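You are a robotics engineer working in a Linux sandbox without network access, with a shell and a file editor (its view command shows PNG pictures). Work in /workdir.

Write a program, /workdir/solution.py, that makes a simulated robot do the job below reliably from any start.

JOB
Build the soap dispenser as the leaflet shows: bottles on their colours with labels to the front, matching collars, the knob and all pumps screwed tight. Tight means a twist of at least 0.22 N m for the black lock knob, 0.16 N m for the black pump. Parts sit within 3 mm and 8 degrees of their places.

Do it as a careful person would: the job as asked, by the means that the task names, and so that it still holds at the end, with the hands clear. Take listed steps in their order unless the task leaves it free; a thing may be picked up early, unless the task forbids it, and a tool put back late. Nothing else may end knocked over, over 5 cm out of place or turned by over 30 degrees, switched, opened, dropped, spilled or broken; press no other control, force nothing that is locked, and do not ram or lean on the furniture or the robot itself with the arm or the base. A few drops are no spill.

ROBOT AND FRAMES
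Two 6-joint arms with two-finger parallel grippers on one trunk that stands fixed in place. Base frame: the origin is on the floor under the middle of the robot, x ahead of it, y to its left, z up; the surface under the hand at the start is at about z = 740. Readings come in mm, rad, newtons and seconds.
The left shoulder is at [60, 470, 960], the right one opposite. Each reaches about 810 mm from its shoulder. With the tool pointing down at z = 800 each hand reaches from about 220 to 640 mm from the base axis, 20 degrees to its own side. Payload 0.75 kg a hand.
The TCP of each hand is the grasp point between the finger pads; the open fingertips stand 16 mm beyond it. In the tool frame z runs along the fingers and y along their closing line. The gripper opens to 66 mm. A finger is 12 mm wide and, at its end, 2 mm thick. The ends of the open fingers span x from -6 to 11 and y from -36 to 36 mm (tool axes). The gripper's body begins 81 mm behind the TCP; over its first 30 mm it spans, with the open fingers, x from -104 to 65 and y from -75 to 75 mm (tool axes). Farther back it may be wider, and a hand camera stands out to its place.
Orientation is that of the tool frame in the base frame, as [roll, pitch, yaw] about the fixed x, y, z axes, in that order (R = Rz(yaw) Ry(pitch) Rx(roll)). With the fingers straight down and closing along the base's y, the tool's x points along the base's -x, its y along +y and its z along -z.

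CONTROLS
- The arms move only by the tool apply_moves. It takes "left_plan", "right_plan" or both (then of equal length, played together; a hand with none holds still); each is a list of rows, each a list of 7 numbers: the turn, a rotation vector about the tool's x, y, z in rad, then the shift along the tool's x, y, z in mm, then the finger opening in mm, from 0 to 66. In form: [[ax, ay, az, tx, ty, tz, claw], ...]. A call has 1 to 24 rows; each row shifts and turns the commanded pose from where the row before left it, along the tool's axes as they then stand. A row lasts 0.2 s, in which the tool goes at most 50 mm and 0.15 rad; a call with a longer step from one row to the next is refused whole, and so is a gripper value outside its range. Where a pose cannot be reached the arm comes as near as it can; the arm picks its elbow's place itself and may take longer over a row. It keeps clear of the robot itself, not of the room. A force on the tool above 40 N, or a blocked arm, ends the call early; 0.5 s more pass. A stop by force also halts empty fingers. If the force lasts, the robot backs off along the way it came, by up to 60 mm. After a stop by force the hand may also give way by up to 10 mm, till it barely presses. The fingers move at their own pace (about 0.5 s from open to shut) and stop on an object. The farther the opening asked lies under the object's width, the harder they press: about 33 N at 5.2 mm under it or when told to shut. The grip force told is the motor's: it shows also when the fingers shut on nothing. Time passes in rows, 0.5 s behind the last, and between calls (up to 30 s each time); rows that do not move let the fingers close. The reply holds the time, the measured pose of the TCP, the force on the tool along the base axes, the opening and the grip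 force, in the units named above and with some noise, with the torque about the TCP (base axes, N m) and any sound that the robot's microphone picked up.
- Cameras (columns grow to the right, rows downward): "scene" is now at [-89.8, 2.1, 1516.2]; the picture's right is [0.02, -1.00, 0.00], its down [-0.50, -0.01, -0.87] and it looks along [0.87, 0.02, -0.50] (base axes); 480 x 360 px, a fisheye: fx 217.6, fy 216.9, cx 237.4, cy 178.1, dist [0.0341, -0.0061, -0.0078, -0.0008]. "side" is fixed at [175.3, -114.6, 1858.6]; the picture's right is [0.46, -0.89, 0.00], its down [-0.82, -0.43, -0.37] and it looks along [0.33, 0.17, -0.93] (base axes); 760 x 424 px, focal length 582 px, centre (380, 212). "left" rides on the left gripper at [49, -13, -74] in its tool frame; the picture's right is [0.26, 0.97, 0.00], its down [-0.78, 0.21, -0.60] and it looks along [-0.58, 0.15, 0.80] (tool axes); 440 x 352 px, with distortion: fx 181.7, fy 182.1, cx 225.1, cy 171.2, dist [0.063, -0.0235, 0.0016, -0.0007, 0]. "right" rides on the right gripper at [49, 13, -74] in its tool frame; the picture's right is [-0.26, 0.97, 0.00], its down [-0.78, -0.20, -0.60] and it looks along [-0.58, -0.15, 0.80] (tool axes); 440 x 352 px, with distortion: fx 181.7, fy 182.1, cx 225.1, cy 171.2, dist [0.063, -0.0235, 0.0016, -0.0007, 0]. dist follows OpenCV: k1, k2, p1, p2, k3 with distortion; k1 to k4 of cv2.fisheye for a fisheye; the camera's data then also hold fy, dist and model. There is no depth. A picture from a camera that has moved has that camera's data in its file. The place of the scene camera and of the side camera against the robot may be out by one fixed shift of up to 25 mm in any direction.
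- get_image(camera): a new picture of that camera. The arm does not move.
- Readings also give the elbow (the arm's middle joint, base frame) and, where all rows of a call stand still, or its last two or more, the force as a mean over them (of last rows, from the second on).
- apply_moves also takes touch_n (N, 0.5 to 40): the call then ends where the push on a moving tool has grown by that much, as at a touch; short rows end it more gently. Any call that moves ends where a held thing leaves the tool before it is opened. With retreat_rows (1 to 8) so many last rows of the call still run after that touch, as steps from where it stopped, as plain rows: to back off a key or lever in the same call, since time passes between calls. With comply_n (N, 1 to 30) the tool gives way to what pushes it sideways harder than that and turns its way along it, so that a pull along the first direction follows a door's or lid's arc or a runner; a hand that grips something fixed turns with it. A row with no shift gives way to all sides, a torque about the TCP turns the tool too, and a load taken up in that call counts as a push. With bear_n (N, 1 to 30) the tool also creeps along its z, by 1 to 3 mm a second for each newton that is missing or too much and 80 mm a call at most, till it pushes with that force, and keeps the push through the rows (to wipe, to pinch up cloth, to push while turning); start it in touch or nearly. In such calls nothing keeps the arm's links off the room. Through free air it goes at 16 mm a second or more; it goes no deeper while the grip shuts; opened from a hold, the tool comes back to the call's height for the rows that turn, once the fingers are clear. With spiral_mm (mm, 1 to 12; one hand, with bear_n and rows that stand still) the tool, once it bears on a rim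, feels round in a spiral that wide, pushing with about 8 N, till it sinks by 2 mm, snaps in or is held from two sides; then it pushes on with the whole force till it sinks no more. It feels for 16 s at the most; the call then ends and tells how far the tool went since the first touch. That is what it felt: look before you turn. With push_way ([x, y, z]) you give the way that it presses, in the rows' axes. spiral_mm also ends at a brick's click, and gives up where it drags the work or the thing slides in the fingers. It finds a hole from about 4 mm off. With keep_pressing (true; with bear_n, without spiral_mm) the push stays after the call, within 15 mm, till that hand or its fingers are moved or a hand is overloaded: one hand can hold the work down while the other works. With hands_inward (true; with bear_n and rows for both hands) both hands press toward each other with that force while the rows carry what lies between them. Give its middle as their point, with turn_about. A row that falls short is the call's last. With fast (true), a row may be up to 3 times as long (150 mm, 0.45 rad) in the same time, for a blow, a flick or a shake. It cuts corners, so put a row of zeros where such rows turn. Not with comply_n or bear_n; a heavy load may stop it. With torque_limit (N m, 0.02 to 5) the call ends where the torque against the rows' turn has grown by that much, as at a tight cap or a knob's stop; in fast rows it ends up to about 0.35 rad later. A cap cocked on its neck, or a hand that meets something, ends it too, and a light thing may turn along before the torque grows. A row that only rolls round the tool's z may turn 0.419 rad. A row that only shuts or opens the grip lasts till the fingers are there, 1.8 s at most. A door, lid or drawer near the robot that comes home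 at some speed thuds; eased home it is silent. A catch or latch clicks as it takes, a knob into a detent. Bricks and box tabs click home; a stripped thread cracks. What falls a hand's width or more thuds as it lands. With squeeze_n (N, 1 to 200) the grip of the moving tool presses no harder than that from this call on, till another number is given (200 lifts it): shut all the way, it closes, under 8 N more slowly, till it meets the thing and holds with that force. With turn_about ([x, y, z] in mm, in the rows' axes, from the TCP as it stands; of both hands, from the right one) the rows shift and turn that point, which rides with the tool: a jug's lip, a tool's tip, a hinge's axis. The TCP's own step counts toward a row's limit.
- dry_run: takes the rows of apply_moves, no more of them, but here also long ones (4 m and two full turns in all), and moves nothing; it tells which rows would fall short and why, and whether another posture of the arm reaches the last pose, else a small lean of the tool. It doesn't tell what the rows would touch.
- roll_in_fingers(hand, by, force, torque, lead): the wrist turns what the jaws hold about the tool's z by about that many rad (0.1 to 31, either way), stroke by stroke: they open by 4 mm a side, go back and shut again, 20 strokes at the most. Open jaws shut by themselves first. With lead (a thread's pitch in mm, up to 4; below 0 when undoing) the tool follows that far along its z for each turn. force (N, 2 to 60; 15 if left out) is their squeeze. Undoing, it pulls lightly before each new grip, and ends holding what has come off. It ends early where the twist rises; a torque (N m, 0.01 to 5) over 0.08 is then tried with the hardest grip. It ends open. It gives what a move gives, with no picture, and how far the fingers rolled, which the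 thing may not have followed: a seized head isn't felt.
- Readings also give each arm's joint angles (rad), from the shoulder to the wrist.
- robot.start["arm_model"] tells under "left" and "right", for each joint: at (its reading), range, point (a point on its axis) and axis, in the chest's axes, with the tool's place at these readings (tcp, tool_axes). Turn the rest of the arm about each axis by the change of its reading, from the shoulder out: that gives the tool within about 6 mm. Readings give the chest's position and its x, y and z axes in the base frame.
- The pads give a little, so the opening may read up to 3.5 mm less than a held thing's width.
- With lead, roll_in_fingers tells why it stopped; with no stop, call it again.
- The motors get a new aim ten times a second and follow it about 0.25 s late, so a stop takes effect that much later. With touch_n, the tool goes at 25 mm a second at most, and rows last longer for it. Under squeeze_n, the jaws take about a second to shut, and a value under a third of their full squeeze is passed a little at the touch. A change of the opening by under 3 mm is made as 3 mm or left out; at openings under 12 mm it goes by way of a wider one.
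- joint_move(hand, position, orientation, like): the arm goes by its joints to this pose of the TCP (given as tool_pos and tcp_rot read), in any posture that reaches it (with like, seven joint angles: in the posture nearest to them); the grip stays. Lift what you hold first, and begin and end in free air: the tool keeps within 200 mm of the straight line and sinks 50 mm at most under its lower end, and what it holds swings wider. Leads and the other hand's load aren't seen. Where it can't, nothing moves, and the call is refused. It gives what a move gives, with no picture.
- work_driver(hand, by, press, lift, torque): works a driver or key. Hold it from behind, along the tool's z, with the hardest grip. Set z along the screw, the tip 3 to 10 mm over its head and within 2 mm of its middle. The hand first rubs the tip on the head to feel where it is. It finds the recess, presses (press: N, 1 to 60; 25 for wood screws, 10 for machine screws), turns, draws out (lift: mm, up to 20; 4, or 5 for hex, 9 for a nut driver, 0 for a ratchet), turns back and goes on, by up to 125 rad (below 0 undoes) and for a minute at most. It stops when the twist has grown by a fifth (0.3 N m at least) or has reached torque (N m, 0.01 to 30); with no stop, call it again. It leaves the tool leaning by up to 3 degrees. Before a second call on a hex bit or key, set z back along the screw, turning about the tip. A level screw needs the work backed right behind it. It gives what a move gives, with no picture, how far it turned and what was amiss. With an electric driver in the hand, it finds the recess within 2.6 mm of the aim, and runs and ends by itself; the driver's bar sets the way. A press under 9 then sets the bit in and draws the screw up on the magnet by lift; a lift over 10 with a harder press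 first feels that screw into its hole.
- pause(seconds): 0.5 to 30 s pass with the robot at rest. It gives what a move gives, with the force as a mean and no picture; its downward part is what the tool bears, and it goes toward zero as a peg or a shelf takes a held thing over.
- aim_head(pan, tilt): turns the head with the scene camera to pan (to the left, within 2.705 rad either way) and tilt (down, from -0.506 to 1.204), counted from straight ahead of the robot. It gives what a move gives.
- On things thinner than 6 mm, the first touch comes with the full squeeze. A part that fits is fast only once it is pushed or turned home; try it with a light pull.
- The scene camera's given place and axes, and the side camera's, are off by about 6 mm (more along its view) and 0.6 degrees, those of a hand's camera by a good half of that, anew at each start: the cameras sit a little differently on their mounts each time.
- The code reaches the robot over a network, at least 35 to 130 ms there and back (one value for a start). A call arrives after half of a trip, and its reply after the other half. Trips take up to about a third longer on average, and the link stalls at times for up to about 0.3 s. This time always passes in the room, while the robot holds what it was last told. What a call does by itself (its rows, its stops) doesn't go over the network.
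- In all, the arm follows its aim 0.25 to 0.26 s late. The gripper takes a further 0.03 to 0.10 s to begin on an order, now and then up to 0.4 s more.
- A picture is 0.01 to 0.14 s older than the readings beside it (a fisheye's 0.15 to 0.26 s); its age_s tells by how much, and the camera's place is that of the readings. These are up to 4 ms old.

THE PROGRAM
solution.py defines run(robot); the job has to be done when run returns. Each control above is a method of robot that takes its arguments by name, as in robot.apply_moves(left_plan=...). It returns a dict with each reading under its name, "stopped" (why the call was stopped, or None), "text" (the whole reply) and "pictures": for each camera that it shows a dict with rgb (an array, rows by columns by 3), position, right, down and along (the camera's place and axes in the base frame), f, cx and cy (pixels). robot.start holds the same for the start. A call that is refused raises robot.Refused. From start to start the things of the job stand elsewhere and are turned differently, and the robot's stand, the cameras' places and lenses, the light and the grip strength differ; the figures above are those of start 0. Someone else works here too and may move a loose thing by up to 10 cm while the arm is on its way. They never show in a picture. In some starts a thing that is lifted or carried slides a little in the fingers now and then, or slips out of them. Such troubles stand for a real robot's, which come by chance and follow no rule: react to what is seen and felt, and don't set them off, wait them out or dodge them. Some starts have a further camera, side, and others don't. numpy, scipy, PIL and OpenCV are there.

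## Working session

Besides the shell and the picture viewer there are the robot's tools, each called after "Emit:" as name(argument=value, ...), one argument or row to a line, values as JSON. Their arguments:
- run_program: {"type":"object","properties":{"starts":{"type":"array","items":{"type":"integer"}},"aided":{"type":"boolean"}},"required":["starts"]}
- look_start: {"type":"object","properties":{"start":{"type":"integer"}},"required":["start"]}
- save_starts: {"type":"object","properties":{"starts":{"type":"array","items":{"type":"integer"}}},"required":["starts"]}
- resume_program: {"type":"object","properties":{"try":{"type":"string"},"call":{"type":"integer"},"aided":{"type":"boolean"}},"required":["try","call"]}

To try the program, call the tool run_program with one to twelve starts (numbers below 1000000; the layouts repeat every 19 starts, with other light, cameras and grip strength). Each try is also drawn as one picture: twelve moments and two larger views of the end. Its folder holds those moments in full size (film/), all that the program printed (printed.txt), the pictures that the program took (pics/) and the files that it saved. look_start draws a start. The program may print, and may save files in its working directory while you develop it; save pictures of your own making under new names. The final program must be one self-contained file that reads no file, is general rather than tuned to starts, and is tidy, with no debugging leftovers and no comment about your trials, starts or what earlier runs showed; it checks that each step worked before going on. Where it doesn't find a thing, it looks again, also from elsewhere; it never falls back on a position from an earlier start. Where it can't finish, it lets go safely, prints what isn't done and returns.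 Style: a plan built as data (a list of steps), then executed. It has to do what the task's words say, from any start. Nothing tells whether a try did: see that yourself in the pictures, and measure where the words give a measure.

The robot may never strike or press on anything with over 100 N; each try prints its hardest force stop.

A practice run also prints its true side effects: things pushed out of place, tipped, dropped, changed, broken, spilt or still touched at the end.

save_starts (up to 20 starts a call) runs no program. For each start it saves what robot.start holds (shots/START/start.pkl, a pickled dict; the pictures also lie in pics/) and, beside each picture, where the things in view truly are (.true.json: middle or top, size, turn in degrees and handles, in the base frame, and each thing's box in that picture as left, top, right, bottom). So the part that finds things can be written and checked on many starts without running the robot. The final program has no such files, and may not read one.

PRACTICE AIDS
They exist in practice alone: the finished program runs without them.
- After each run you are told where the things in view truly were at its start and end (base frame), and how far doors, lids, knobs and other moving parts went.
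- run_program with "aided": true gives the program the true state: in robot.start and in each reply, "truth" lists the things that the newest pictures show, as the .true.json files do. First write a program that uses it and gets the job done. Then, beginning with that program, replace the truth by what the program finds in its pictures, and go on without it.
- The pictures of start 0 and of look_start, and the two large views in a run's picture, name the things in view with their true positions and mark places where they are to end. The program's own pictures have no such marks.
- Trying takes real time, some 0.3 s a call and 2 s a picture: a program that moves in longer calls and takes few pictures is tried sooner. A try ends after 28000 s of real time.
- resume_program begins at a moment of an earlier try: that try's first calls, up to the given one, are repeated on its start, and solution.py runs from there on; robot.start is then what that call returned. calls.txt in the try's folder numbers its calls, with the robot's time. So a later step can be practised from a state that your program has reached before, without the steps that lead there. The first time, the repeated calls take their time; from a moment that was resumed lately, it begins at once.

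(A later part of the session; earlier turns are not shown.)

```bash
cd /workdir; cat src/60_planning.py src/70_cell.py
```

```text
# ---------------------------------------------------------------- planning

HAND_BODY = np.array([*([0, y, -82, 24] for y in (-52, -26, 0, 26, 52)), [50, -11, -84, 16], [50, 11, -84, 16],
                      [-86, 0, -110, 35], [-45, 0, -115, 26], [0, 0, -130, 34], [0, 0, -170, 36], [0, 0, -205, 45]], float)
JOINT_SPARE = np.array([0.05, 0.06, 0.22, 0.1, 0.1, 0.1])
JOINT_EASE = np.array([0.3, 0.3, 0.45, 0.8, 0.5, 0.5])
STANDOFF = 75.0
CRUISE = TABLE + 160  # hands and loads travel above this level where they can
DETOUR = 3.2  # the cost of setting a part down to take it anew

Seats = namedtuple("Seats", "carrier poses rims")  # poses on the carrier; heights at which the part may catch on its way down
Move = namedtuple("Move", "cost arm handling grasp seats seat")


def hand_balls(opening):
    """Balls that fill the hand: their middles, their radii, and the gap wanted round each."""
    rise = np.array([1, 5, 10, 16, 24, 34, 46, 60, 74.0])
    half, radius = np.minimum(5.5 + 0.33 * rise, 26), np.minimum(1 + 0.215 * rise, 12)
    fingers = [np.c_[2 + across * (half - radius), side * (opening / 2 + 0.1 * rise + radius), 16 - rise, radius]
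               for side in (-1, 1) for across in (-1, 0, 1)]
    balls = np.vstack([*fingers, HAND_BODY])
    return balls[:, :3], balls[:, 3], np.clip(1.5 + 0.3 * (16 - balls[:, 2]), 2, 25)


def strain(arm, tools):
    """The cost of tool poses from the joints' nearness to their limits; infinite out of reach."""
    q = joints_for(arm.side, tools) - arm.offsets()
    room = np.minimum(q - JOINT_LOW, JOINT_HIGH - q)
    costs = np.sum(ramp(room - JOINT_SPARE, JOINT_EASE, 0) ** 2 + 5 * ramp(room, JOINT_SPARE, 0), -1)
    return np.where(room.min(-1) > 0, costs, np.inf)


def crowding(scenery, tools, opening):
    """The cost of tool poses from the hand's nearness to things; infinite where it would touch."""
    middles, radii, wanted = hand_balls(opening)
    ease = (scenery.gaps(apply_each(tools, middles), radii) / wanted).min(-1)
    return np.where(ease > 0, 4 * ramp(ease, 1, 0) ** 2 + 5 * ramp(ease, 0.25, 0), np.inf)


class Handling:
    """A way to hold a part: across a pinch point that lies depth beyond the TCP, at various yaws and leans."""

    def __init__(self, kind, width, opening, pinch, depth, leans, yaws=np.arange(24) * np.pi / 12, cost=0.0):
        self.width, self.opening, self.pinch, self.depth, self.leans = width, opening, np.array(pinch, float), depth, leans
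        alone = Thing(Belief(), kind)
        alone.put(np.eye(4), SURE)
        grasps = np.array([self.grasp(yaw, lean) for lean in leans for yaw in yaws])
        middles, radii, _ = hand_balls(width + 3)
        clear = Scenery([alone]).gaps(apply_each(grasps, middles), radii, floor=-1e3).min(1) > 1
        self.grasps, self.costs = grasps[clear], np.repeat(cost + np.abs(leans) + (np.array(leans) < 0) * 0.2, len(yaws))[clear]

    def grasp(self, yaw, lean):
        R = pointing(yaw, lean)
        return frame(R, self.pinch + 4 * abs(lean) * UP - R @ [1.5, 0, self.depth])


CARRYING = {
    "plate": [Handling("plate", 31.8, 52, (0, 43, 2), 4.5, (-0.3, 0, 0.1, 0.2, 0.3, 0.4, 0.55, 0.7, 0.85), (-np.pi / 2, np.pi / 2)),
              *(Handling("plate", 53.4, OPEN, (x, 0, 2), 6, (0, 0.15, 0.3, 0.45, 0.6), (0, np.pi), 1.5) for x in (-35, 35))],
    "knob": [Handling("knob", 28, 52, (0, 0, 10.5), 11, (-0.3, 0, 0.2, 0.4, 0.55, 0.7))],
    "pump": [Handling("pump", 32.8, 54, (0, 0, 10), 10, (-1.1, -0.9, -0.3, 0, 0.25, 0.5, 0.7, 0.85, 1.0, 1.15)),
             Handling("pump", 45.5, 62, (0, -11.25, 35), 13, (-1.15, -1.0, -0.85, 0.7, 0.85, 1.0, 1.15), (0, np.pi), 2.0)],
    **dict.fromkeys(BOTTLES, [Handling("blue bottle", 23.6, 50, (0, 0, 116), 7, (-0.3, 0, 0.2, 0.4, 0.6, 0.8))]),
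    **dict.fromkeys(COLLARS, [Handling("blue collar", 39.4, 60, (0, 0, 5.5), 13, (-0.3, 0, 0.2, 0.4, 0.55))]),
}


def site_costs(arm, scenery, opening, grasps, seats):
    """For each seat and grasp, the cost of coming to the tool pose from behind and of rising from it."""
    tools = (seats.carrier.pose() @ seats.poses if seats.carrier else seats.poses)[:, None] @ grasps
    behind, above = within_reach(arm.side, backed(tools, STANDOFF)), lifted(tools, max(seats.rims, default=0) + 6)
    costs = strain(arm, tools) + 0.3 * strain(arm, behind) + 0.6 * strain(arm, above)
    for pose in arm.shunned:
        costs += 2 * ramp(norm(apply_each(tools, HAND_BODY[:, :3]) - apply(pose, HAND_BODY[:, :3])).max(-1), 70, 25)
    for poses in (tools, backed(tools, 30), behind, above) if scenery else ():
        reached = np.isfinite(costs)
        if reached.any():
            costs[reached] += (1.0 if poses is tools else 0.3) * crowding(scenery, poses[reached], opening)
    return costs


def spare_seats(cell, thing):
    """Where a part can be set down for a while: a pump in the rack, the plate on its rest, anything else on the bare table."""
    scenery, rack, rest = cell.scenery(thing), cell.thing("rack"), cell.thing("rest")
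    if thing.kind == "pump":
        holes = [hole for hole in np.array([(x, 0, RACK_TOP) for x in RACK_HOLES]) if scenery.gaps(apply(rack.pose(), [hole + 15 * UP]))[0] > 5]
        return Seats(rack, np.reshape([frame(rz(k * np.pi / 6), hole) for hole in holes for k in range(12)], (-1, 4, 4)), (94, 23))
    if thing.kind == "plate":
        poses = [rest.pose() @ frame(rz(yaw + skew)) @ frame(p=(0, y, REST_TOP)) for yaw in (0, np.pi) for skew in (-0.2, 0, 0.2) for y in (-20, 0, 14)]
    else:
        spots = np.mgrid[220:641:20, -320:321:20, TABLE:TABLE + 1].reshape(3, -1).T
        size = norm(thing.shape.skin[:, :2]).max()
        spots = spots[scenery.gaps(spots + 8 * UP, cap=size + 12, floor=0) >= size + 12]
        spots = [spot for spot in spots if cv2.pointPolygonTest(cell.ground, tuple(spot[:2]), True) > 0.5 * size]
        poses = [frame(rz(k * np.pi / 4), spot) for spot in spots for k in range(8)]
    return Seats(None, np.reshape(poses, (-1, 4, 4)), ())


def plan_move(arms, scenery, thing, seats, spare):
    """The best way to bring a part to its seats: straight there, or first to a spare seat from which that is easier."""
    def costs(arm, handling, grasps, places, checked=True):
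        return site_costs(arm, checked and scenery, handling.opening, grasps, places)

    def holds_at(places):
        """Arms and grasps that serve at one of the places, with their costs."""
        options = [(arm, handling, handling.costs + costs(arm, handling, handling.grasps, places).min(0) + 0.7 * arm.parked)
                   for arm in arms for handling in CARRYING[thing.kind]]
        least = min(cost.min() for _, _, cost in options) + 2 * DETOUR
        return [(arm, handling, handling.grasps[cost < least], cost[cost < least]) for arm, handling, cost in options if cost.min() < least]

    def least_costs(holds, places, checked):
        return np.min([(cost + costs(arm, handling, grasps, places, checked)).min(1) for arm, handling, grasps, cost in holds], 0)

    def cheapest(places, extra):
        tables = [(cost + costs(arm, handling, grasps, places) + extra, arm, handling, grasps) for arm, handling, grasps, cost in starts]
        table, arm, handling, grasps = min(tables, key=lambda entry: entry[0].min())
        seat, grasp = np.unravel_index(table.argmin(), table.shape)
        return Move(table.min(), arm, handling, grasps[grasp], places, places.poses[seat])

    starts = [(arm, thing.handling, (inverse(thing.pose()) @ arm.pose())[None], 0) for arm in arms if thing.carrier is arm.hand]
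    starts = starts or holds_at(Seats(None, thing.pose()[None], (94 if thing.carrier else 0,)))
    if not starts:
        raise Trouble(f"no hand can get at the {thing.kind}")
    best = cheapest(seats, 0)
    ends = best.cost > DETOUR and len(spare.poses) and holds_at(seats)
    if ends:
        poses = spare.carrier.pose() @ spare.poses if spare.carrier else spare.poses
        squeeze = 2 * ramp(scenery.gaps(apply_each(poses, thing.shape.skin), floor=0).min(1), 30, 10) * (not spare.carrier)
        chosen = np.argsort(least_costs(starts, spare, False) + squeeze + least_costs(ends, spare, False))[:30]
        spare = spare._replace(poses=spare.poses[chosen])
        best = min(best, cheapest(spare, (DETOUR + squeeze[chosen] + least_costs(ends, spare, True))[:, None]), key=lambda move: move.cost)
    if best.cost == np.inf:
        raise Trouble(f"no hand can bring the {thing.kind} to its place")
    return best


def path_rows(side, path):
    """How many rows each stretch of a joint path takes, and the tool's poses along it."""
    poses = np.array([forward(side, q) for q in path])
    cosines = (np.einsum("kij,kij->k", poses[1:, :3, :3], poses[:-1, :3, :3]) - 1) / 2
    rows = [norm(np.diff(poses[:, :3, 3], axis=0)) / 38, np.arccos(np.clip(cosines, -1, 1)) / 0.135, np.abs(np.diff(path, axis=0)).max(1) / 0.16]
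    return np.max(rows, 0) + 1e-6, poses


def route(arm, scenery, goal, load):
    """Joint waypoints to a goal that keep the hand and its load (points in the tool's frame) clear."""
    middles, radii, _ = hand_balls(max(arm.width(), arm.claw))
    middles, radii = np.vstack([middles, load]), np.r_[radii, np.zeros(len(load))]

    def leg(a, b, tight_ends):
        rows, poses = path_rows(arm.side, np.linspace(a, b, int(np.abs(b - a).max() / 0.07) + 4))
        balls = apply_each(poses, middles)
        gaps = scenery.gaps(balls, radii, 35.0).min(1)
        sideways = norm(np.diff(poses[:, :2, 3], axis=0)) / 38
        low = ramp((balls[1:, :, 2] - radii).min(1), CRUISE, CRUISE - 40) @ sideways
        touching = gaps.min() < min([10.0, *(gaps[end] - 0.3 * abs(gaps[end]) - 0.5 for end in tight_ends)])
        return rows.sum() + 1.5 * low + 25 * ramp(gaps[1:], 35, 0) ** 2 @ rows + 1e4 * touching

    def stops_near(q):
        pose = forward(arm.side, q)
        inward = unit((shoulder(arm.side) - pose[:3, 3]) * [1, 1, 0])
        poses = [shifted(pose, up * UP + back * inward) for up in (40, 90, 150) for back in (0, 60, 140) if pose[2, 3] + up < 1120]
        return [q] + [stop for stop in (joints_for(arm.side, pose) for pose in poses) if within_limits(stop - arm.offsets())]

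    start, end = arm.joints(), joints_for(arm.side, within_reach(arm.side, goal))
    starts = [(leg(start, stop, [0]), stop) for stop in stops_near(start)]
    ends = [(leg(stop, end, [-1]), stop) for stop in stops_near(end)]
    pairs = sorted(((a + b + np.abs(p - q).max() / 0.16, a + b, p, q) for a, p in starts for b, q in ends), key=lambda pair: pair[0])
    best = 1e4, None
    for least, so_far, p, q in pairs:
        if least < best[0]:
            cost = so_far + leg(p, q, [0] * (p is start) + [-1] * (q is end))
            best = min(best, (cost, [start, p, q, end]), key=lambda option: option[0])
    if best[1] is None:
        raise Trouble("there is no clear way for the arm")
    return best[1]


def timed(side, waypoints):
    """One joint position for each row along waypoints, eased at both ends."""
    path = np.vstack([np.linspace(a, b, 12) for a, b in zip(waypoints, waypoints[1:])])
    times = np.r_[0, np.cumsum(path_rows(side, path)[0])]
    paces = np.r_[0.35, 0.7, np.ones(max(int(times[-1] - 1.0), 0)), 0.7, 0.35]
    moments = np.cumsum(paces) / paces.sum() * times[-1]
    return np.transpose([np.interp(moments, times, joint) for joint in path.T])


def viewpoints(arm, scenery, points, yaw=None, facing=None, distances=(170, 240, 310)):
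    """Tool poses from which the hand's camera sees points well, with their costs, best first."""
    middle, view = points.mean(0), arm.camera.last_open_view
    bearing = np.arctan2(*(middle - shoulder(arm.side))[[1, 0]])
    turns, leans, backs = np.array([(turn, lean, back) for turn in np.arange(-7, 8) * 0.35 for lean in (-0.25, 0.0, 0.25, 0.5, 0.75) for back in distances]).T
    axes = np.array([frame(pointing(bearing + turn, lean), middle) for turn, lean in zip(turns, leans)])
    tools = backed(axes, backs[:, None])
    tools = np.vstack([tools, shifted(tools, tools[:, :3, 0] * backs[:, None] * 0.6)])
    eyes = tools @ inverse(arm.pose()) @ arm.camera.pose()
    local = (points - eyes[:, None, :3, 3]) @ eyes[:, :3, :3]
    shown = (view.pick(view.clear, view.through_lens(local)) > 0) & (local[..., 2] > 40)
    costs = 0.5 * strain(arm, tools) + 6 * (1 - shown.mean(1)) + norm(eyes[:, :3, 3] - middle) / 300
    costs += 0.1 * np.abs(joints_for(arm.side, tools) - arm.joints()).max(1) + 2 * ramp(tools[:, 2, 3], CRUISE + 30, CRUISE - 30)
    if yaw is not None:
        costs += np.tile(np.abs(turns - yaw * SIDE[arm.side]), 2)
    if facing is not None:
        costs += 8 * ramp(unit(eyes[:, :3, 3] - middle) @ facing, 0.5, 0.1)
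    best = [k for k in np.argsort(costs)[:25] if costs[k] < np.inf]
    for k in best:
        depths = scenery.first_hits(eyes[k, :3, 3], points)[1]
        costs[k] += 6 * np.mean(shown[k] & (depths < norm(points - eyes[k, :3, 3]) - 30)) + 2 * crowding(scenery, tools[k], OPEN + 20)
    return sorted(((costs[k], arm, tools[k]) for k in best if costs[k] < np.inf), key=lambda option: option[0])


# ---------------------------------------------------------------- looking and moving

LARGE = ("leaflet", "rack", *(f"{colour} bottle" for colour in COLOURS), "stand")
SMALL = ("plate", *(f"{colour} collar" for colour in COLOURS), "pump", "pump", "pump", "knob")


def patch(x, y, reach):
    """Points on a square of the table."""
    return np.mgrid[-1:1:5j, -1:1:5j, 0:1].reshape(3, -1).T * reach + [x, y, TABLE + 15]


class Cell:
    """The robot, and what it knows of the things on the table."""

    def __init__(self, robot):
        self.link, self.belief = Link(robot), Belief()
        self.arms = {side: Arm(self.link, side, self.belief) for side in SIDE}
        self.head, self.tried, self.ground = Camera(self.belief), None, None
        self.things = [Thing(self.belief, kind) for kind in ("room", "rest", *LARGE, *SMALL)]
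        self.thing("room").put(np.eye(4), SURE)
        for arm in self.arms.values():
            self.view_from(arm, robot.start["pictures"][arm.side])

    def thing(self, kind):
        return next(thing for thing in self.things if thing.kind == kind)

    def held_by(self, arm):
        return next((thing for thing in self.things if thing.known and thing.carrier is arm.hand), None)

    def scenery(self, *without):
        return Scenery([thing for thing in self.things if thing not in without and not isinstance(thing.carrier, Calibration)])

    def view_from(self, arm, picture):
        arm.hand.note_posture()
        view = View(picture, arm.camera, arm.hand, arm.width())
        if arm.width() > OPEN - 1:
            arm.camera.mounted = arm.camera.mounted or fit_mount(view, self.belief)
            arm.camera.last_open_view = view
        return view

    def look_over(self):
        """Seeks the large things with the head's camera."""
        picture = self.link.call("get_image", camera="scene")["pictures"]["scene"]
        self.head.mount(picture, SCENE_CAMERA_DOUBT)
        view = View(picture, self.head)
        found = [thing for thing in map(self.thing, LARGE) if not thing.known and search(view, thing, self.things, self.belief)]
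        fit(view, found, self.things, self.belief)
        for thing in found:
            thing.doubt(0.4 * STANDING)

    def look(self, arm, seeking=()):
        """Brings the belief up to date from a picture of the hand's camera; gives the things that it confirms."""
        view = self.view_from(arm, self.link.call("get_image", camera=arm.side)["pictures"][arm.side])
        seen = observe(view, self.things, self.belief)
        for thing, (match, size) in seen.items():
            if match > 0.5 or size > 30 and view.is_near(thing):
                thing.astray = match < 0.35 and not thing.fixed and not isinstance(thing.carrier, Calibration)
        missing = [thing for thing in self.things if thing.kind in LOOKOUTS and (thing.astray and thing in seen or thing in seeking)]
        failed, found = set(), []
        for thing in missing:
            if thing.kind not in failed and (thing.astray or not thing.known):
                near = None if thing in seeking else thing.pose()[:3, 3]
                found.append(thing) if search(view, thing, self.things, self.belief, near) else failed.add(thing.kind)
        if found:
            seen.update(fit(view, found, self.things, self.belief))
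        if self.thing("plate") in found and not self.thing("rest").known:
            self.thing("rest").put(lifted(self.thing("plate").pose(), -REST_TOP), SURE, self.thing("plate"))
        confirmed = [thing for thing, (match, size) in seen.items() if match > 0.5 and size >= 12]
        for thing in confirmed:
            if thing.kind in LABELLED:
                note_label(view, thing, Scenery(self.things))
            if thing.kind == "pump":
                note_spout(view, thing, Scenery(self.things))
        return confirmed

    def park(self, arm):
        if not arm.parked:
            self.move(arm, frame(pointing(0.6 * SIDE[arm.side]), (230, -640 * SIDE[arm.side], 1060)))
            arm.parked = True

    def travel(self, arm, goal):
        """Takes a hand to a goal through free air, with the other arm out of the way."""
        for other in self.arms.values():
            if other is not arm:
                self.park(other)
        arm.parked = False
        self.move(arm, goal)

    def move(self, arm, goal):
        held = self.held_by(arm)
        load = apply(inverse(arm.pose()) @ held.pose(), held.shape.skin) if held else np.zeros((0, 3))
        if not arm.follow(timed(arm.side, route(arm, self.scenery(), goal, load))):
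            raise Trouble(f"the {arm.side} arm was stopped on its way")

    def look_at(self, points, sides=tuple(SIDE), seeking=(), **wishes):
        """Looks at points from the best viewpoint of the given arms."""
        options = [(cost + 0.7 * arm.parked, arm, tool) for side in sides
                   for cost, arm, tool in viewpoints(self.arms[side], self.scenery(), points, **wishes)[:1]]
        if not options:
            return []
        _, arm, tool = min(options, key=lambda option: option[0])
        arm.claw = OPEN
        self.travel(arm, tool)
        return self.look(arm, seeking)

    def confirm(self, thing, arm):
        """Makes sure that a thing is where it is believed to be, from the hand's place or else from others."""
        if thing in self.look(arm):
            return
        for yaw in (None, 1.0, -1.0):
            if thing in self.look_at(apply(thing.pose(), thing.shape.skin[::7]), [arm.side], yaw=yaw):
                return
        thing.astray = True
        raise Trouble(f"the {thing.kind} is not where it should be")

    def seek(self, thing):
        """Looks over the table, spot by spot and from several sides, till a thing is found."""
        rack = self.thing("rack")
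        hints = [thing.pose()[:3, 3]] if thing.known else []
        if thing.kind == "pump" and rack.known:
            hints += [apply(rack.pose(), (x, 0, 0)) for x in (-150, 150, 0)]
        spots = [np.array([x, y, TABLE]) for x in (270, 430, 590) for y in range(-600, 601, 200)]
        spots = hints + sorted(spots, key=lambda spot: min(norm(spot - hint) for hint in hints or [spots[3]]))
        views = [(spot, yaw) for spot in hints for yaw in (0.0, 1.2, -1.2)] + [(spot, yaw) for yaw in (0.0, 1.2) for spot in spots]
        for spot, yaw in views:
            if thing.known and not thing.astray:
                return
            self.look_at(patch(*spot[:2], 90), seeking=[thing], yaw=yaw)
        if thing.astray or not thing.known:
            raise Trouble(f"the {thing.kind} was not found")

    def seek_label(self, bottle):
        """Looks at a bottle's unseen faces till the label's face is known."""
        for attempt in range(5):
            if bottle.shape is LABELLED[bottle.kind]:
                return
            faces = [bottle.pose() @ frame(rz(k * np.pi / 2)) for k in range(4) if bottle.votes[k] > -0.6]
            faces = sorted(faces or [bottle.pose()], key=lambda face: -face[0, 1])
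            face = faces[attempt // 2 % len(faces)]
            self.look_at(apply(face, LABEL_POINTS), facing=-face[:3, 1] @ rz(0.5 * (attempt % 2)))
        if bottle.shape is not LABELLED[bottle.kind]:
            raise Trouble(f"the label of the {bottle.kind} was not found")
```

```bash
cd /workdir; cat src/80_steps.py src/90_run.py
```

```text
# ---------------------------------------------------------------- taking and putting

SURVEY_VIEWS = [("right", 470, -540, 0.0), ("right", 330, -300, 1.2), ("right", 500, -280, -0.6), ("right", 380, -70, 0.3),
                ("left", 300, 330, 0.6), ("left", 500, 300, -0.9), ("left", 340, 60, 1.2), ("left", 480, 60, 0.0)]
HOVER = 8.0
PECKS = 1.3 * np.array([[0, 0, 0], [0, 0, 0], [1, 0, 0], [-1, 0, 0], [0, 1, 0], [0, -1, 0]])


def survey(cell):
    """Finds every thing of the job, and with that the offsets of both arms."""
    cell.link.call("aim_head", pan=0.0, tilt=0.95)
    for arm in cell.arms.values():
        cell.park(arm)
    cell.look_over()
    for side, x, y, yaw in SURVEY_VIEWS:
        cell.look_at(patch(x, y, 130), [side], cell.things, yaw=yaw, distances=(240, 310))
    for thing in cell.things:
        if thing.kind in LOOKOUTS and thing.kind != "leaflet":
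            cell.seek(thing)
    feet = np.vstack([apply(thing.pose(), thing.shape.skin) for thing in cell.things if thing.kind in LOOKOUTS and thing.known])
    cell.ground = cv2.convexHull(feet[feet[:, 2] < TABLE + 20, :2].astype(np.float32))


def aim(cell, arm, goal, point, within):
    """Moves and looks by turns till a point of the tool hovers a short dip above a goal that follows the belief."""
    for _ in range(3):
        arm.settle(goal(), point, 4.0, HOVER, 4.0)
        cell.look(arm)
        off, turn = arm.miss(goal(), point)
        if off < 5 and turn < 0.03:
            break
    arm.settle(goal(), point, within, HOVER, 4.0)


def holds(arm, thing):
    return abs(arm.width() + 1 - CARRYING[thing.kind].width) < 4.5


def take(cell, thing, arm, grasp):
    handling, planned = CARRYING[thing.kind], thing.pose() @ grasp
    arm.claw = handling.opening
    cell.travel(arm, backed(planned, STANDOFF))
    if thing not in cell.look(arm):
        thing.astray = True
        raise Trouble(f"the {thing.kind} is not where it was seen")
    distance, turn = apart(thing.pose() @ grasp, planned)
    if distance > 20 or turn > 0.25 or thing.shape is SHAPES[thing.kind] and thing.kind in LABELLED:
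        raise Trouble(f"the {thing.kind} lies otherwise than planned")
    arm.go(backed(thing.pose() @ grasp, 8), 20.0)
    cell.look(arm)
    arm.settle(thing.pose() @ grasp, (0, 0, handling.depth), slack=1.5)
    arm.grip(0)
    if not holds(arm, thing):
        thing.doubt(thing.slack)
        raise Trouble(f"the fingers missed the {thing.kind}")
    for other in cell.things:
        if other.carrier is thing:
            other.put(other.pose(), SURE)
    rise = 110 if thing.carrier else 45
    aside = apply(inverse(arm.pose()) @ thing.pose(), handling.pinch)[1] * arm.pose()[:3, 1]
    thing.put(shifted(thing.pose(), -aside), GRIPPED, arm.hand)
    if not arm.go(within_reach(arm.side, lifted(arm.pose(), rise)), 15.0, free=False):
        raise Trouble(f"the {thing.kind} did not come up")
    cell.look(arm)


def lower(arm, point, rim):
    """Dips a point of the tool past the level of a rim, wiggling where the part catches; tells whether it got past."""
    if arm.level(point) > rim - 2.5 and arm.dip(point, rim - 12) and arm.level(point) > rim - 2.5:
        q = arm.dipped(arm.joints(), point, rim - 10)
        goal, angles, radii = forward(arm.side, q), np.arange(24) * np.pi / 4, np.r_[np.linspace(1.5, 5, 22), 2.5, 0]
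        circling = [spun(shifted(goal, radius * rz(angle)[:, 0]), apply(goal, point), 0.005 * radius * np.sin(0.6 * angle))
                    for angle, radius in zip(angles, radii)]
        arm.follow([arm.trimmed(q, pose, point) for pose in circling], free=False)
    return arm.level(point) < rim - 2.5


def put(cell, thing, move):
    """Lowers a held part past each rim onto its seat, and lets go of it."""
    arm, carrier, rims = move.arm, move.seats.carrier, move.seats.rims

    def seat():
        return carrier.pose() @ move.seat if carrier else move.seat

    def goal(height):
        return lifted(seat(), height) @ inverse(thing.pose()) @ arm.pose()

    def height():
        return thing.pose()[2, 3] - seat()[2, 3]

    def check_grip():
        if not holds(arm, thing):
            raise Trouble(f"the {thing.kind} slipped out of the fingers")

    cell.travel(arm, goal(max(rims, default=0) + 18))
    thing.doubt(0.5 * GRIPPED)
    cell.look(arm)
    for rim in rims:
        for attempt, peck in enumerate(PECKS):
            check_grip()
            depth = (rims[-1] - rim) * (thing.kind == "pump")
            point = apply(inverse(arm.pose()) @ thing.pose(), (0, 0, depth))
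            if attempt or height() > rim + 5:
                aim(cell, arm, lambda: shifted(goal(rim), peck), point, 1.5 if depth else 0.5)
            if lower(arm, point, seat()[2, 3] + rim + depth):
                break
            arm.dip(point, arm.level(point) + HOVER)
            thing.doubt(0.5 * GRIPPED)
        else:
            raise Trouble(f"the {thing.kind} catches on its way down")
    point = apply(inverse(arm.pose()), thing.pose()[:3, 3])
    if height() > 8:
        arm.go(goal(2), 5.0, free=False)
    if height() > 1:
        arm.dip(point, seat()[2, 3] - 7)
    if height() > 4.5:
        raise Trouble(f"the {thing.kind} does not go all the way down")
    check_grip()
    if carrier:
        thing.put(seat(), SET_DOWN, carrier)
        carrier.doubt(JOSTLED)
    else:
        thing.put(frame(rz(heading(thing.pose())), np.r_[thing.pose()[:2, 3], seat()[2, 3]]), 0.3 * STANDING)
    thing.slack = PERCHED if carrier else STANDING
    arm.let_go(CARRYING[thing.kind].opening, 50)
    cell.confirm(thing, arm)


def seated(thing, seats):
    """Where a part lies on one of the seats, that seat turned as the part is; else None."""
    error = inverse(seats.carrier.pose() @ seats.poses[0]) @ thing.pose()
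    turn = norm(turn_of(error[:3, :3])) if len(seats.poses) == 1 else np.arccos(min(error[2, 2], 1))
    if norm(error[:2, 3]) < 4.5 and abs(error[2, 3]) < 3.5 and turn < np.radians(6):
        return thing.pose() @ inverse(error) @ frame(rz(heading(error) * (len(seats.poses) > 1)))
    return None


def fit_part(cell, step):
    """Tells whether a part is in its place on the stand; if not, brings it there, or to a spare seat on its way."""
    stand, arms = cell.thing("stand"), list(cell.arms.values())
    yaws = [0.0] if step.kind in (*LABELLED, "plate") else np.arange(12) * np.pi / 6
    seats = Seats(stand, np.array([frame(rz(yaw), step.place) for yaw in yaws]), step.rims)

    def best_move(thing):
        scenery = cell.scenery(thing)
        return plan_move(arms, scenery, thing, seats, spare_seats(cell, thing))

    loose = [thing for thing in cell.things if thing.kind == step.kind and not thing.fixed]
    thing = min(loose, key=lambda thing: (not isinstance(thing.carrier, Calibration), thing.carrier is not stand, thing.astray, thing.carrier is None))
    if not isinstance(thing.carrier, Calibration):
        cell.seek(thing)
        if thing.kind in LABELLED:
            cell.seek_label(thing)
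        if seated(thing, seats) is not None:
            thing.put(seated(thing, seats), SEATED + TURNED * [0, 0, thing.kind == "pump", 0, 0, 0], stand)
            thing.fixed = stand.fixed = True
            return True
        move = best_move(thing)
        cell.tried = move.arm, thing.pose() @ move.grasp
        take(cell, thing, move.arm, move.grasp)
    move = best_move(thing)
    cell.tried = move.arm, (move.seats.carrier.pose() if move.seats.carrier else np.eye(4)) @ move.seat @ move.grasp
    put(cell, thing, move)
    return False


# ---------------------------------------------------------------- screwing

Thread = namedtuple("Thread", "pinch width pitch turn twist")  # height and width of the grip; mm a turn; rad and N m till tight
THREADS = {"knob": Thread(10.5, 28.0, 1.25, 39.0, 0.22), "pump": Thread(38.0, 23.0, 3.0, 12.7, 0.16)}
STROKE_LEANS = (0.0, 0.15, 0.3, 0.45, 0.6, 0.75, 0.9)


def screwing_pose(thing, yaw, lean):
    R = pointing(yaw, lean)
    return frame(R, thing.pose()[:3, 3] + (THREADS[thing.kind].pinch + 4 * lean) * UP - 11 * R[:, 2])


def plan_strokes(cell, thing, opening):
    """The arm and the lean that allow the longest strokes, and the yaws at which these end and begin."""
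    scenery, options = cell.scenery(thing), []
    for arm in cell.arms.values():
        yaws = np.arctan2(*(thing.pose()[:3, 3] - shoulder(arm.side))[[1, 0]]) + np.arange(-60, 61) * 0.05
        for lean in STROKE_LEANS:
            tools = np.array([screwing_pose(thing, yaw, lean) for yaw in yaws])
            costs = np.maximum(strain(arm, tools), crowding(scenery, tools, opening))
            bounds = np.flatnonzero(np.diff(np.r_[0, costs < 1.9, 0])).reshape(-1, 2)
            options += [((yaws[b - 1] - yaws[a]) * (1 - 0.3 * lean - 0.1 * arm.parked), arm, lean, yaws[a], yaws[b - 1]) for a, b in bounds]
    if not options or max(option[0] for option in options) < 0.2:
        raise Trouble(f"no hand can turn the {thing.kind}")
    return max(options, key=lambda option: option[0])[1:]


class Stroke:
    """A clockwise turn of a hand that grips a screwed part; an upright hand turns by its last joint alone."""

    def __init__(self, arm, centre, lean):
        self.arm, self.centre, self.lean = arm, centre, lean
        self.joints, self.start, self.asked = arm.joints(), arm.pose(), 0.0

    def on(self, angle, pace, **options):
        count = int(abs(angle) / pace - 1e-6) + 1
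        angles = self.asked + angle * np.arange(1, count + 1) / count
        self.asked += angle
        if self.lean:
            path = [joints_for(self.arm.side, within_reach(self.arm.side, spun(self.start, self.centre, -a))) for a in angles]
        else:
            path = [self.joints + np.r_[np.zeros(5), SIDE[self.arm.side] * a] for a in angles]
        free = self.arm.follow(path, free=False, **options)
        if not free:
            self.asked = self.made()
        return free

    def made(self):
        if self.lean:
            return self.asked + wrap(heading(self.start) - heading(self.arm.pose()) - self.asked)
        return SIDE[self.arm.side] * (self.arm.joints() - self.joints)[5]

    def twist(self):
        return self.arm.twist_about(self.centre)

    def wring(self, span, idle, needed):
        """Adds twist in small steps; tells whether it has come to more than is needed."""
        twists = []
        while self.asked < span and len(twists) < 12:
            self.on(0.03, 0.03)
            twists.append(self.twist() - idle)
            if twists[-1] > needed + 0.11 or len(twists) > 5 and min(twists[-4:]) > 1.05 * needed:
                return True
        return False


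def tighten(cell, step):
    """Screws the part at a place down, stroke by stroke, till it takes the twist."""
    stand, thread, spout = cell.thing("stand"), THREADS[step.kind], step.kind == "pump"
    place = apply(stand.pose(), step.place)
    thing = min((thing for thing in cell.things if thing.kind == step.kind and thing.fixed), key=lambda thing: norm(thing.pose()[:3, 3] - place))
    opening, idle = OPEN if spout else 50.0, []
    arm, lean, last, first = plan_strokes(cell, thing, opening)
    askew = np.clip((np.pi - first + last) / 2 + 0.2, 0.45, 1.1)
    pace, stopped_at = 0.12 if lean else 0.4, None
    for _ in range(int(3 * thread.turn / (first - last)) + 6):
        yaw = first - spout * max(0.0, (first - heading(thing.pose()) + np.pi / 2 + askew) % np.pi - 2 * askew)
        arm.claw = opening
        if stopped_at is None:
            cell.travel(arm, backed(screwing_pose(thing, yaw, lean), 45))
        else:
            Stroke(arm, thing.pose()[:3, 3], lean).on(stopped_at - yaw, pace)
        cell.look(arm)
        arm.settle(screwing_pose(thing, yaw, lean), (0, 0, 11))
        if abs(arm.grip(0) + 1 - thread.width) > 4.5:
            raise Trouble(f"the fingers missed the {thing.kind}")
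        stroke, span = Stroke(arm, thing.pose()[:3, 3], lean), yaw - last
        brisk = np.clip(thread.turn - 0.7 - thing.turned, 0, span)
        free = brisk < 0.05 or stroke.on(brisk, pace, torque_limit=1.3 * thread.twist)
        if free and brisk > 0.3:
            idle.append(stroke.twist())
        rest = max(np.median(idle), 0.0) if idle else 0.08
        while free and stroke.asked < span - 0.05 and stroke.twist() - rest < 0.7 * thread.twist:
            free = stroke.on(min(span - stroke.asked, 0.7), 0.06, torque_limit=thread.twist)
        tight = (not free or stroke.twist() - rest >= 0.7 * thread.twist) and stroke.wring(span + 0.1, rest, thread.twist)
        made = stroke.made()
        thing.turned, stopped_at = thing.turned + made, yaw - made
        turned_pose = spun(lifted(thing.pose(), -made * thread.pitch / (2 * np.pi)), thing.pose()[:3, 3], -made)
        thing.put(turned_pose, TURNED, stand)
        stand.doubt(JOSTLED)
        arm.let_go(opening, 50 if tight else 35 * spout)
        if tight:
            cell.look(arm)
            if thing.turned < 0.8 * thread.turn:
                raise Trouble(f"the {thing.kind} jams before it is down")
            return True
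        if thing.turned > 1.15 * thread.turn + 3:
            break
    raise Trouble(f"the {thing.kind} does not get tight")


# ---------------------------------------------------------------- the job

Step = namedtuple("Step", "action kind place rims words")
ATTEMPTS = 10


def build_plan(stand):
    """The leaflet's steps in its order; each arm starts with the pocket that is farthest from it."""
    rightward = sorted(COLOURS, key=lambda colour: -apply(stand.pose(), (POCKET_X[colour], 0, 0))[1])
    plan = [Step(fit_part, f"{colour} bottle", (POCKET_X[colour], POCKET_Y, FLOOR), (15,), f"stand the {colour} bottle on its colour")
            for colour in reversed(rightward)]
    plan += [Step(fit_part, "plate", (0, POCKET_Y, SHOULDERS), (27, 18), "lay the lock plate over the necks"),
             Step(fit_part, "knob", (0, POST_Y, STUD_TOP - 6), (6,), "set the lock knob on the post"),
             Step(tighten, "knob", (0, POST_Y, PLATE_TOP), (), "screw the lock knob tight")]
    plan += [Step(fit_part, f"{colour} collar", (POCKET_X[colour], POCKET_Y, PLATE_TOP), (23,), f"put the {colour} collar on its bottle")
             for colour in reversed(rightward)]
    for colour in rightward:
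        neck = (POCKET_X[colour], POCKET_Y, NECK_TOP - 8)
        plan += [Step(fit_part, "pump", neck, (102, 31, 8), f"set a pump into the {colour} bottle"),
                 Step(tighten, "pump", neck, (), f"screw the pump of the {colour} bottle tight")]
    return plan


def recover(cell):
    """After trouble: notes what has left the fingers, and takes the hand out of its tight spot."""
    if cell.tried:
        cell.tried[0].shunned.append(cell.tried[1])
    for arm in cell.arms.values():
        held = cell.held_by(arm)
        if held and holds(arm, held):
            for _ in range(2):
                bottom = apply(held.pose(), held.shape.skin)[:, 2].min()
                arm.go(within_reach(arm.side, lifted(arm.pose(), np.clip(TABLE + 155 - bottom, 5, 120))), 12.0, free=False)
                held.doubt(2 * GRIPPED)
                cell.look(arm)
            continue
        if held:
            held.put(frame(rz(heading(held.pose())), np.r_[held.pose()[:2, 3], TABLE]), STANDING)
            held.astray = True
        if not arm.parked:
            arm.let_go(arm.claw or min(arm.width() + 24, OPEN), 50 if arm.pose()[2, 3] < CRUISE + 30 else 0)


def perform(cell, step):
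    for _ in range(ATTEMPTS):
        cell.tried = None
        try:
            if step.action(cell, step):
                return
        except Trouble as trouble:
            print(f"While trying to {step.words}: {trouble}.")
            recover(cell)
    raise Trouble(f"it was not possible to {step.words}")


def finish(cell):
    """Sets down what a hand still holds, and takes both hands away."""
    for arm in cell.arms.values():
        held = cell.held_by(arm)
        if held:
            spare = spare_seats(cell, held)
            put(cell, held, plan_move([arm], cell.scenery(), held, spare, spare))
        cell.park(arm)


def run(robot):
    cell, plan = Cell(robot), None
    try:
        survey(cell)
        plan = build_plan(cell.thing("stand"))
        while plan:
            perform(cell, plan[0])
            plan.pop(0)
        print("The dispenser is built.")
    except (Trouble, robot.Refused) as trouble:
        print(f"Giving up: {trouble}. Not done:", "; ".join(step.words for step in plan) if plan else "the whole job")
    try:
        finish(cell)
    except (Trouble, robot.Refused) as trouble:
        print(f"The hands could not be cleared: {trouble}.")
```

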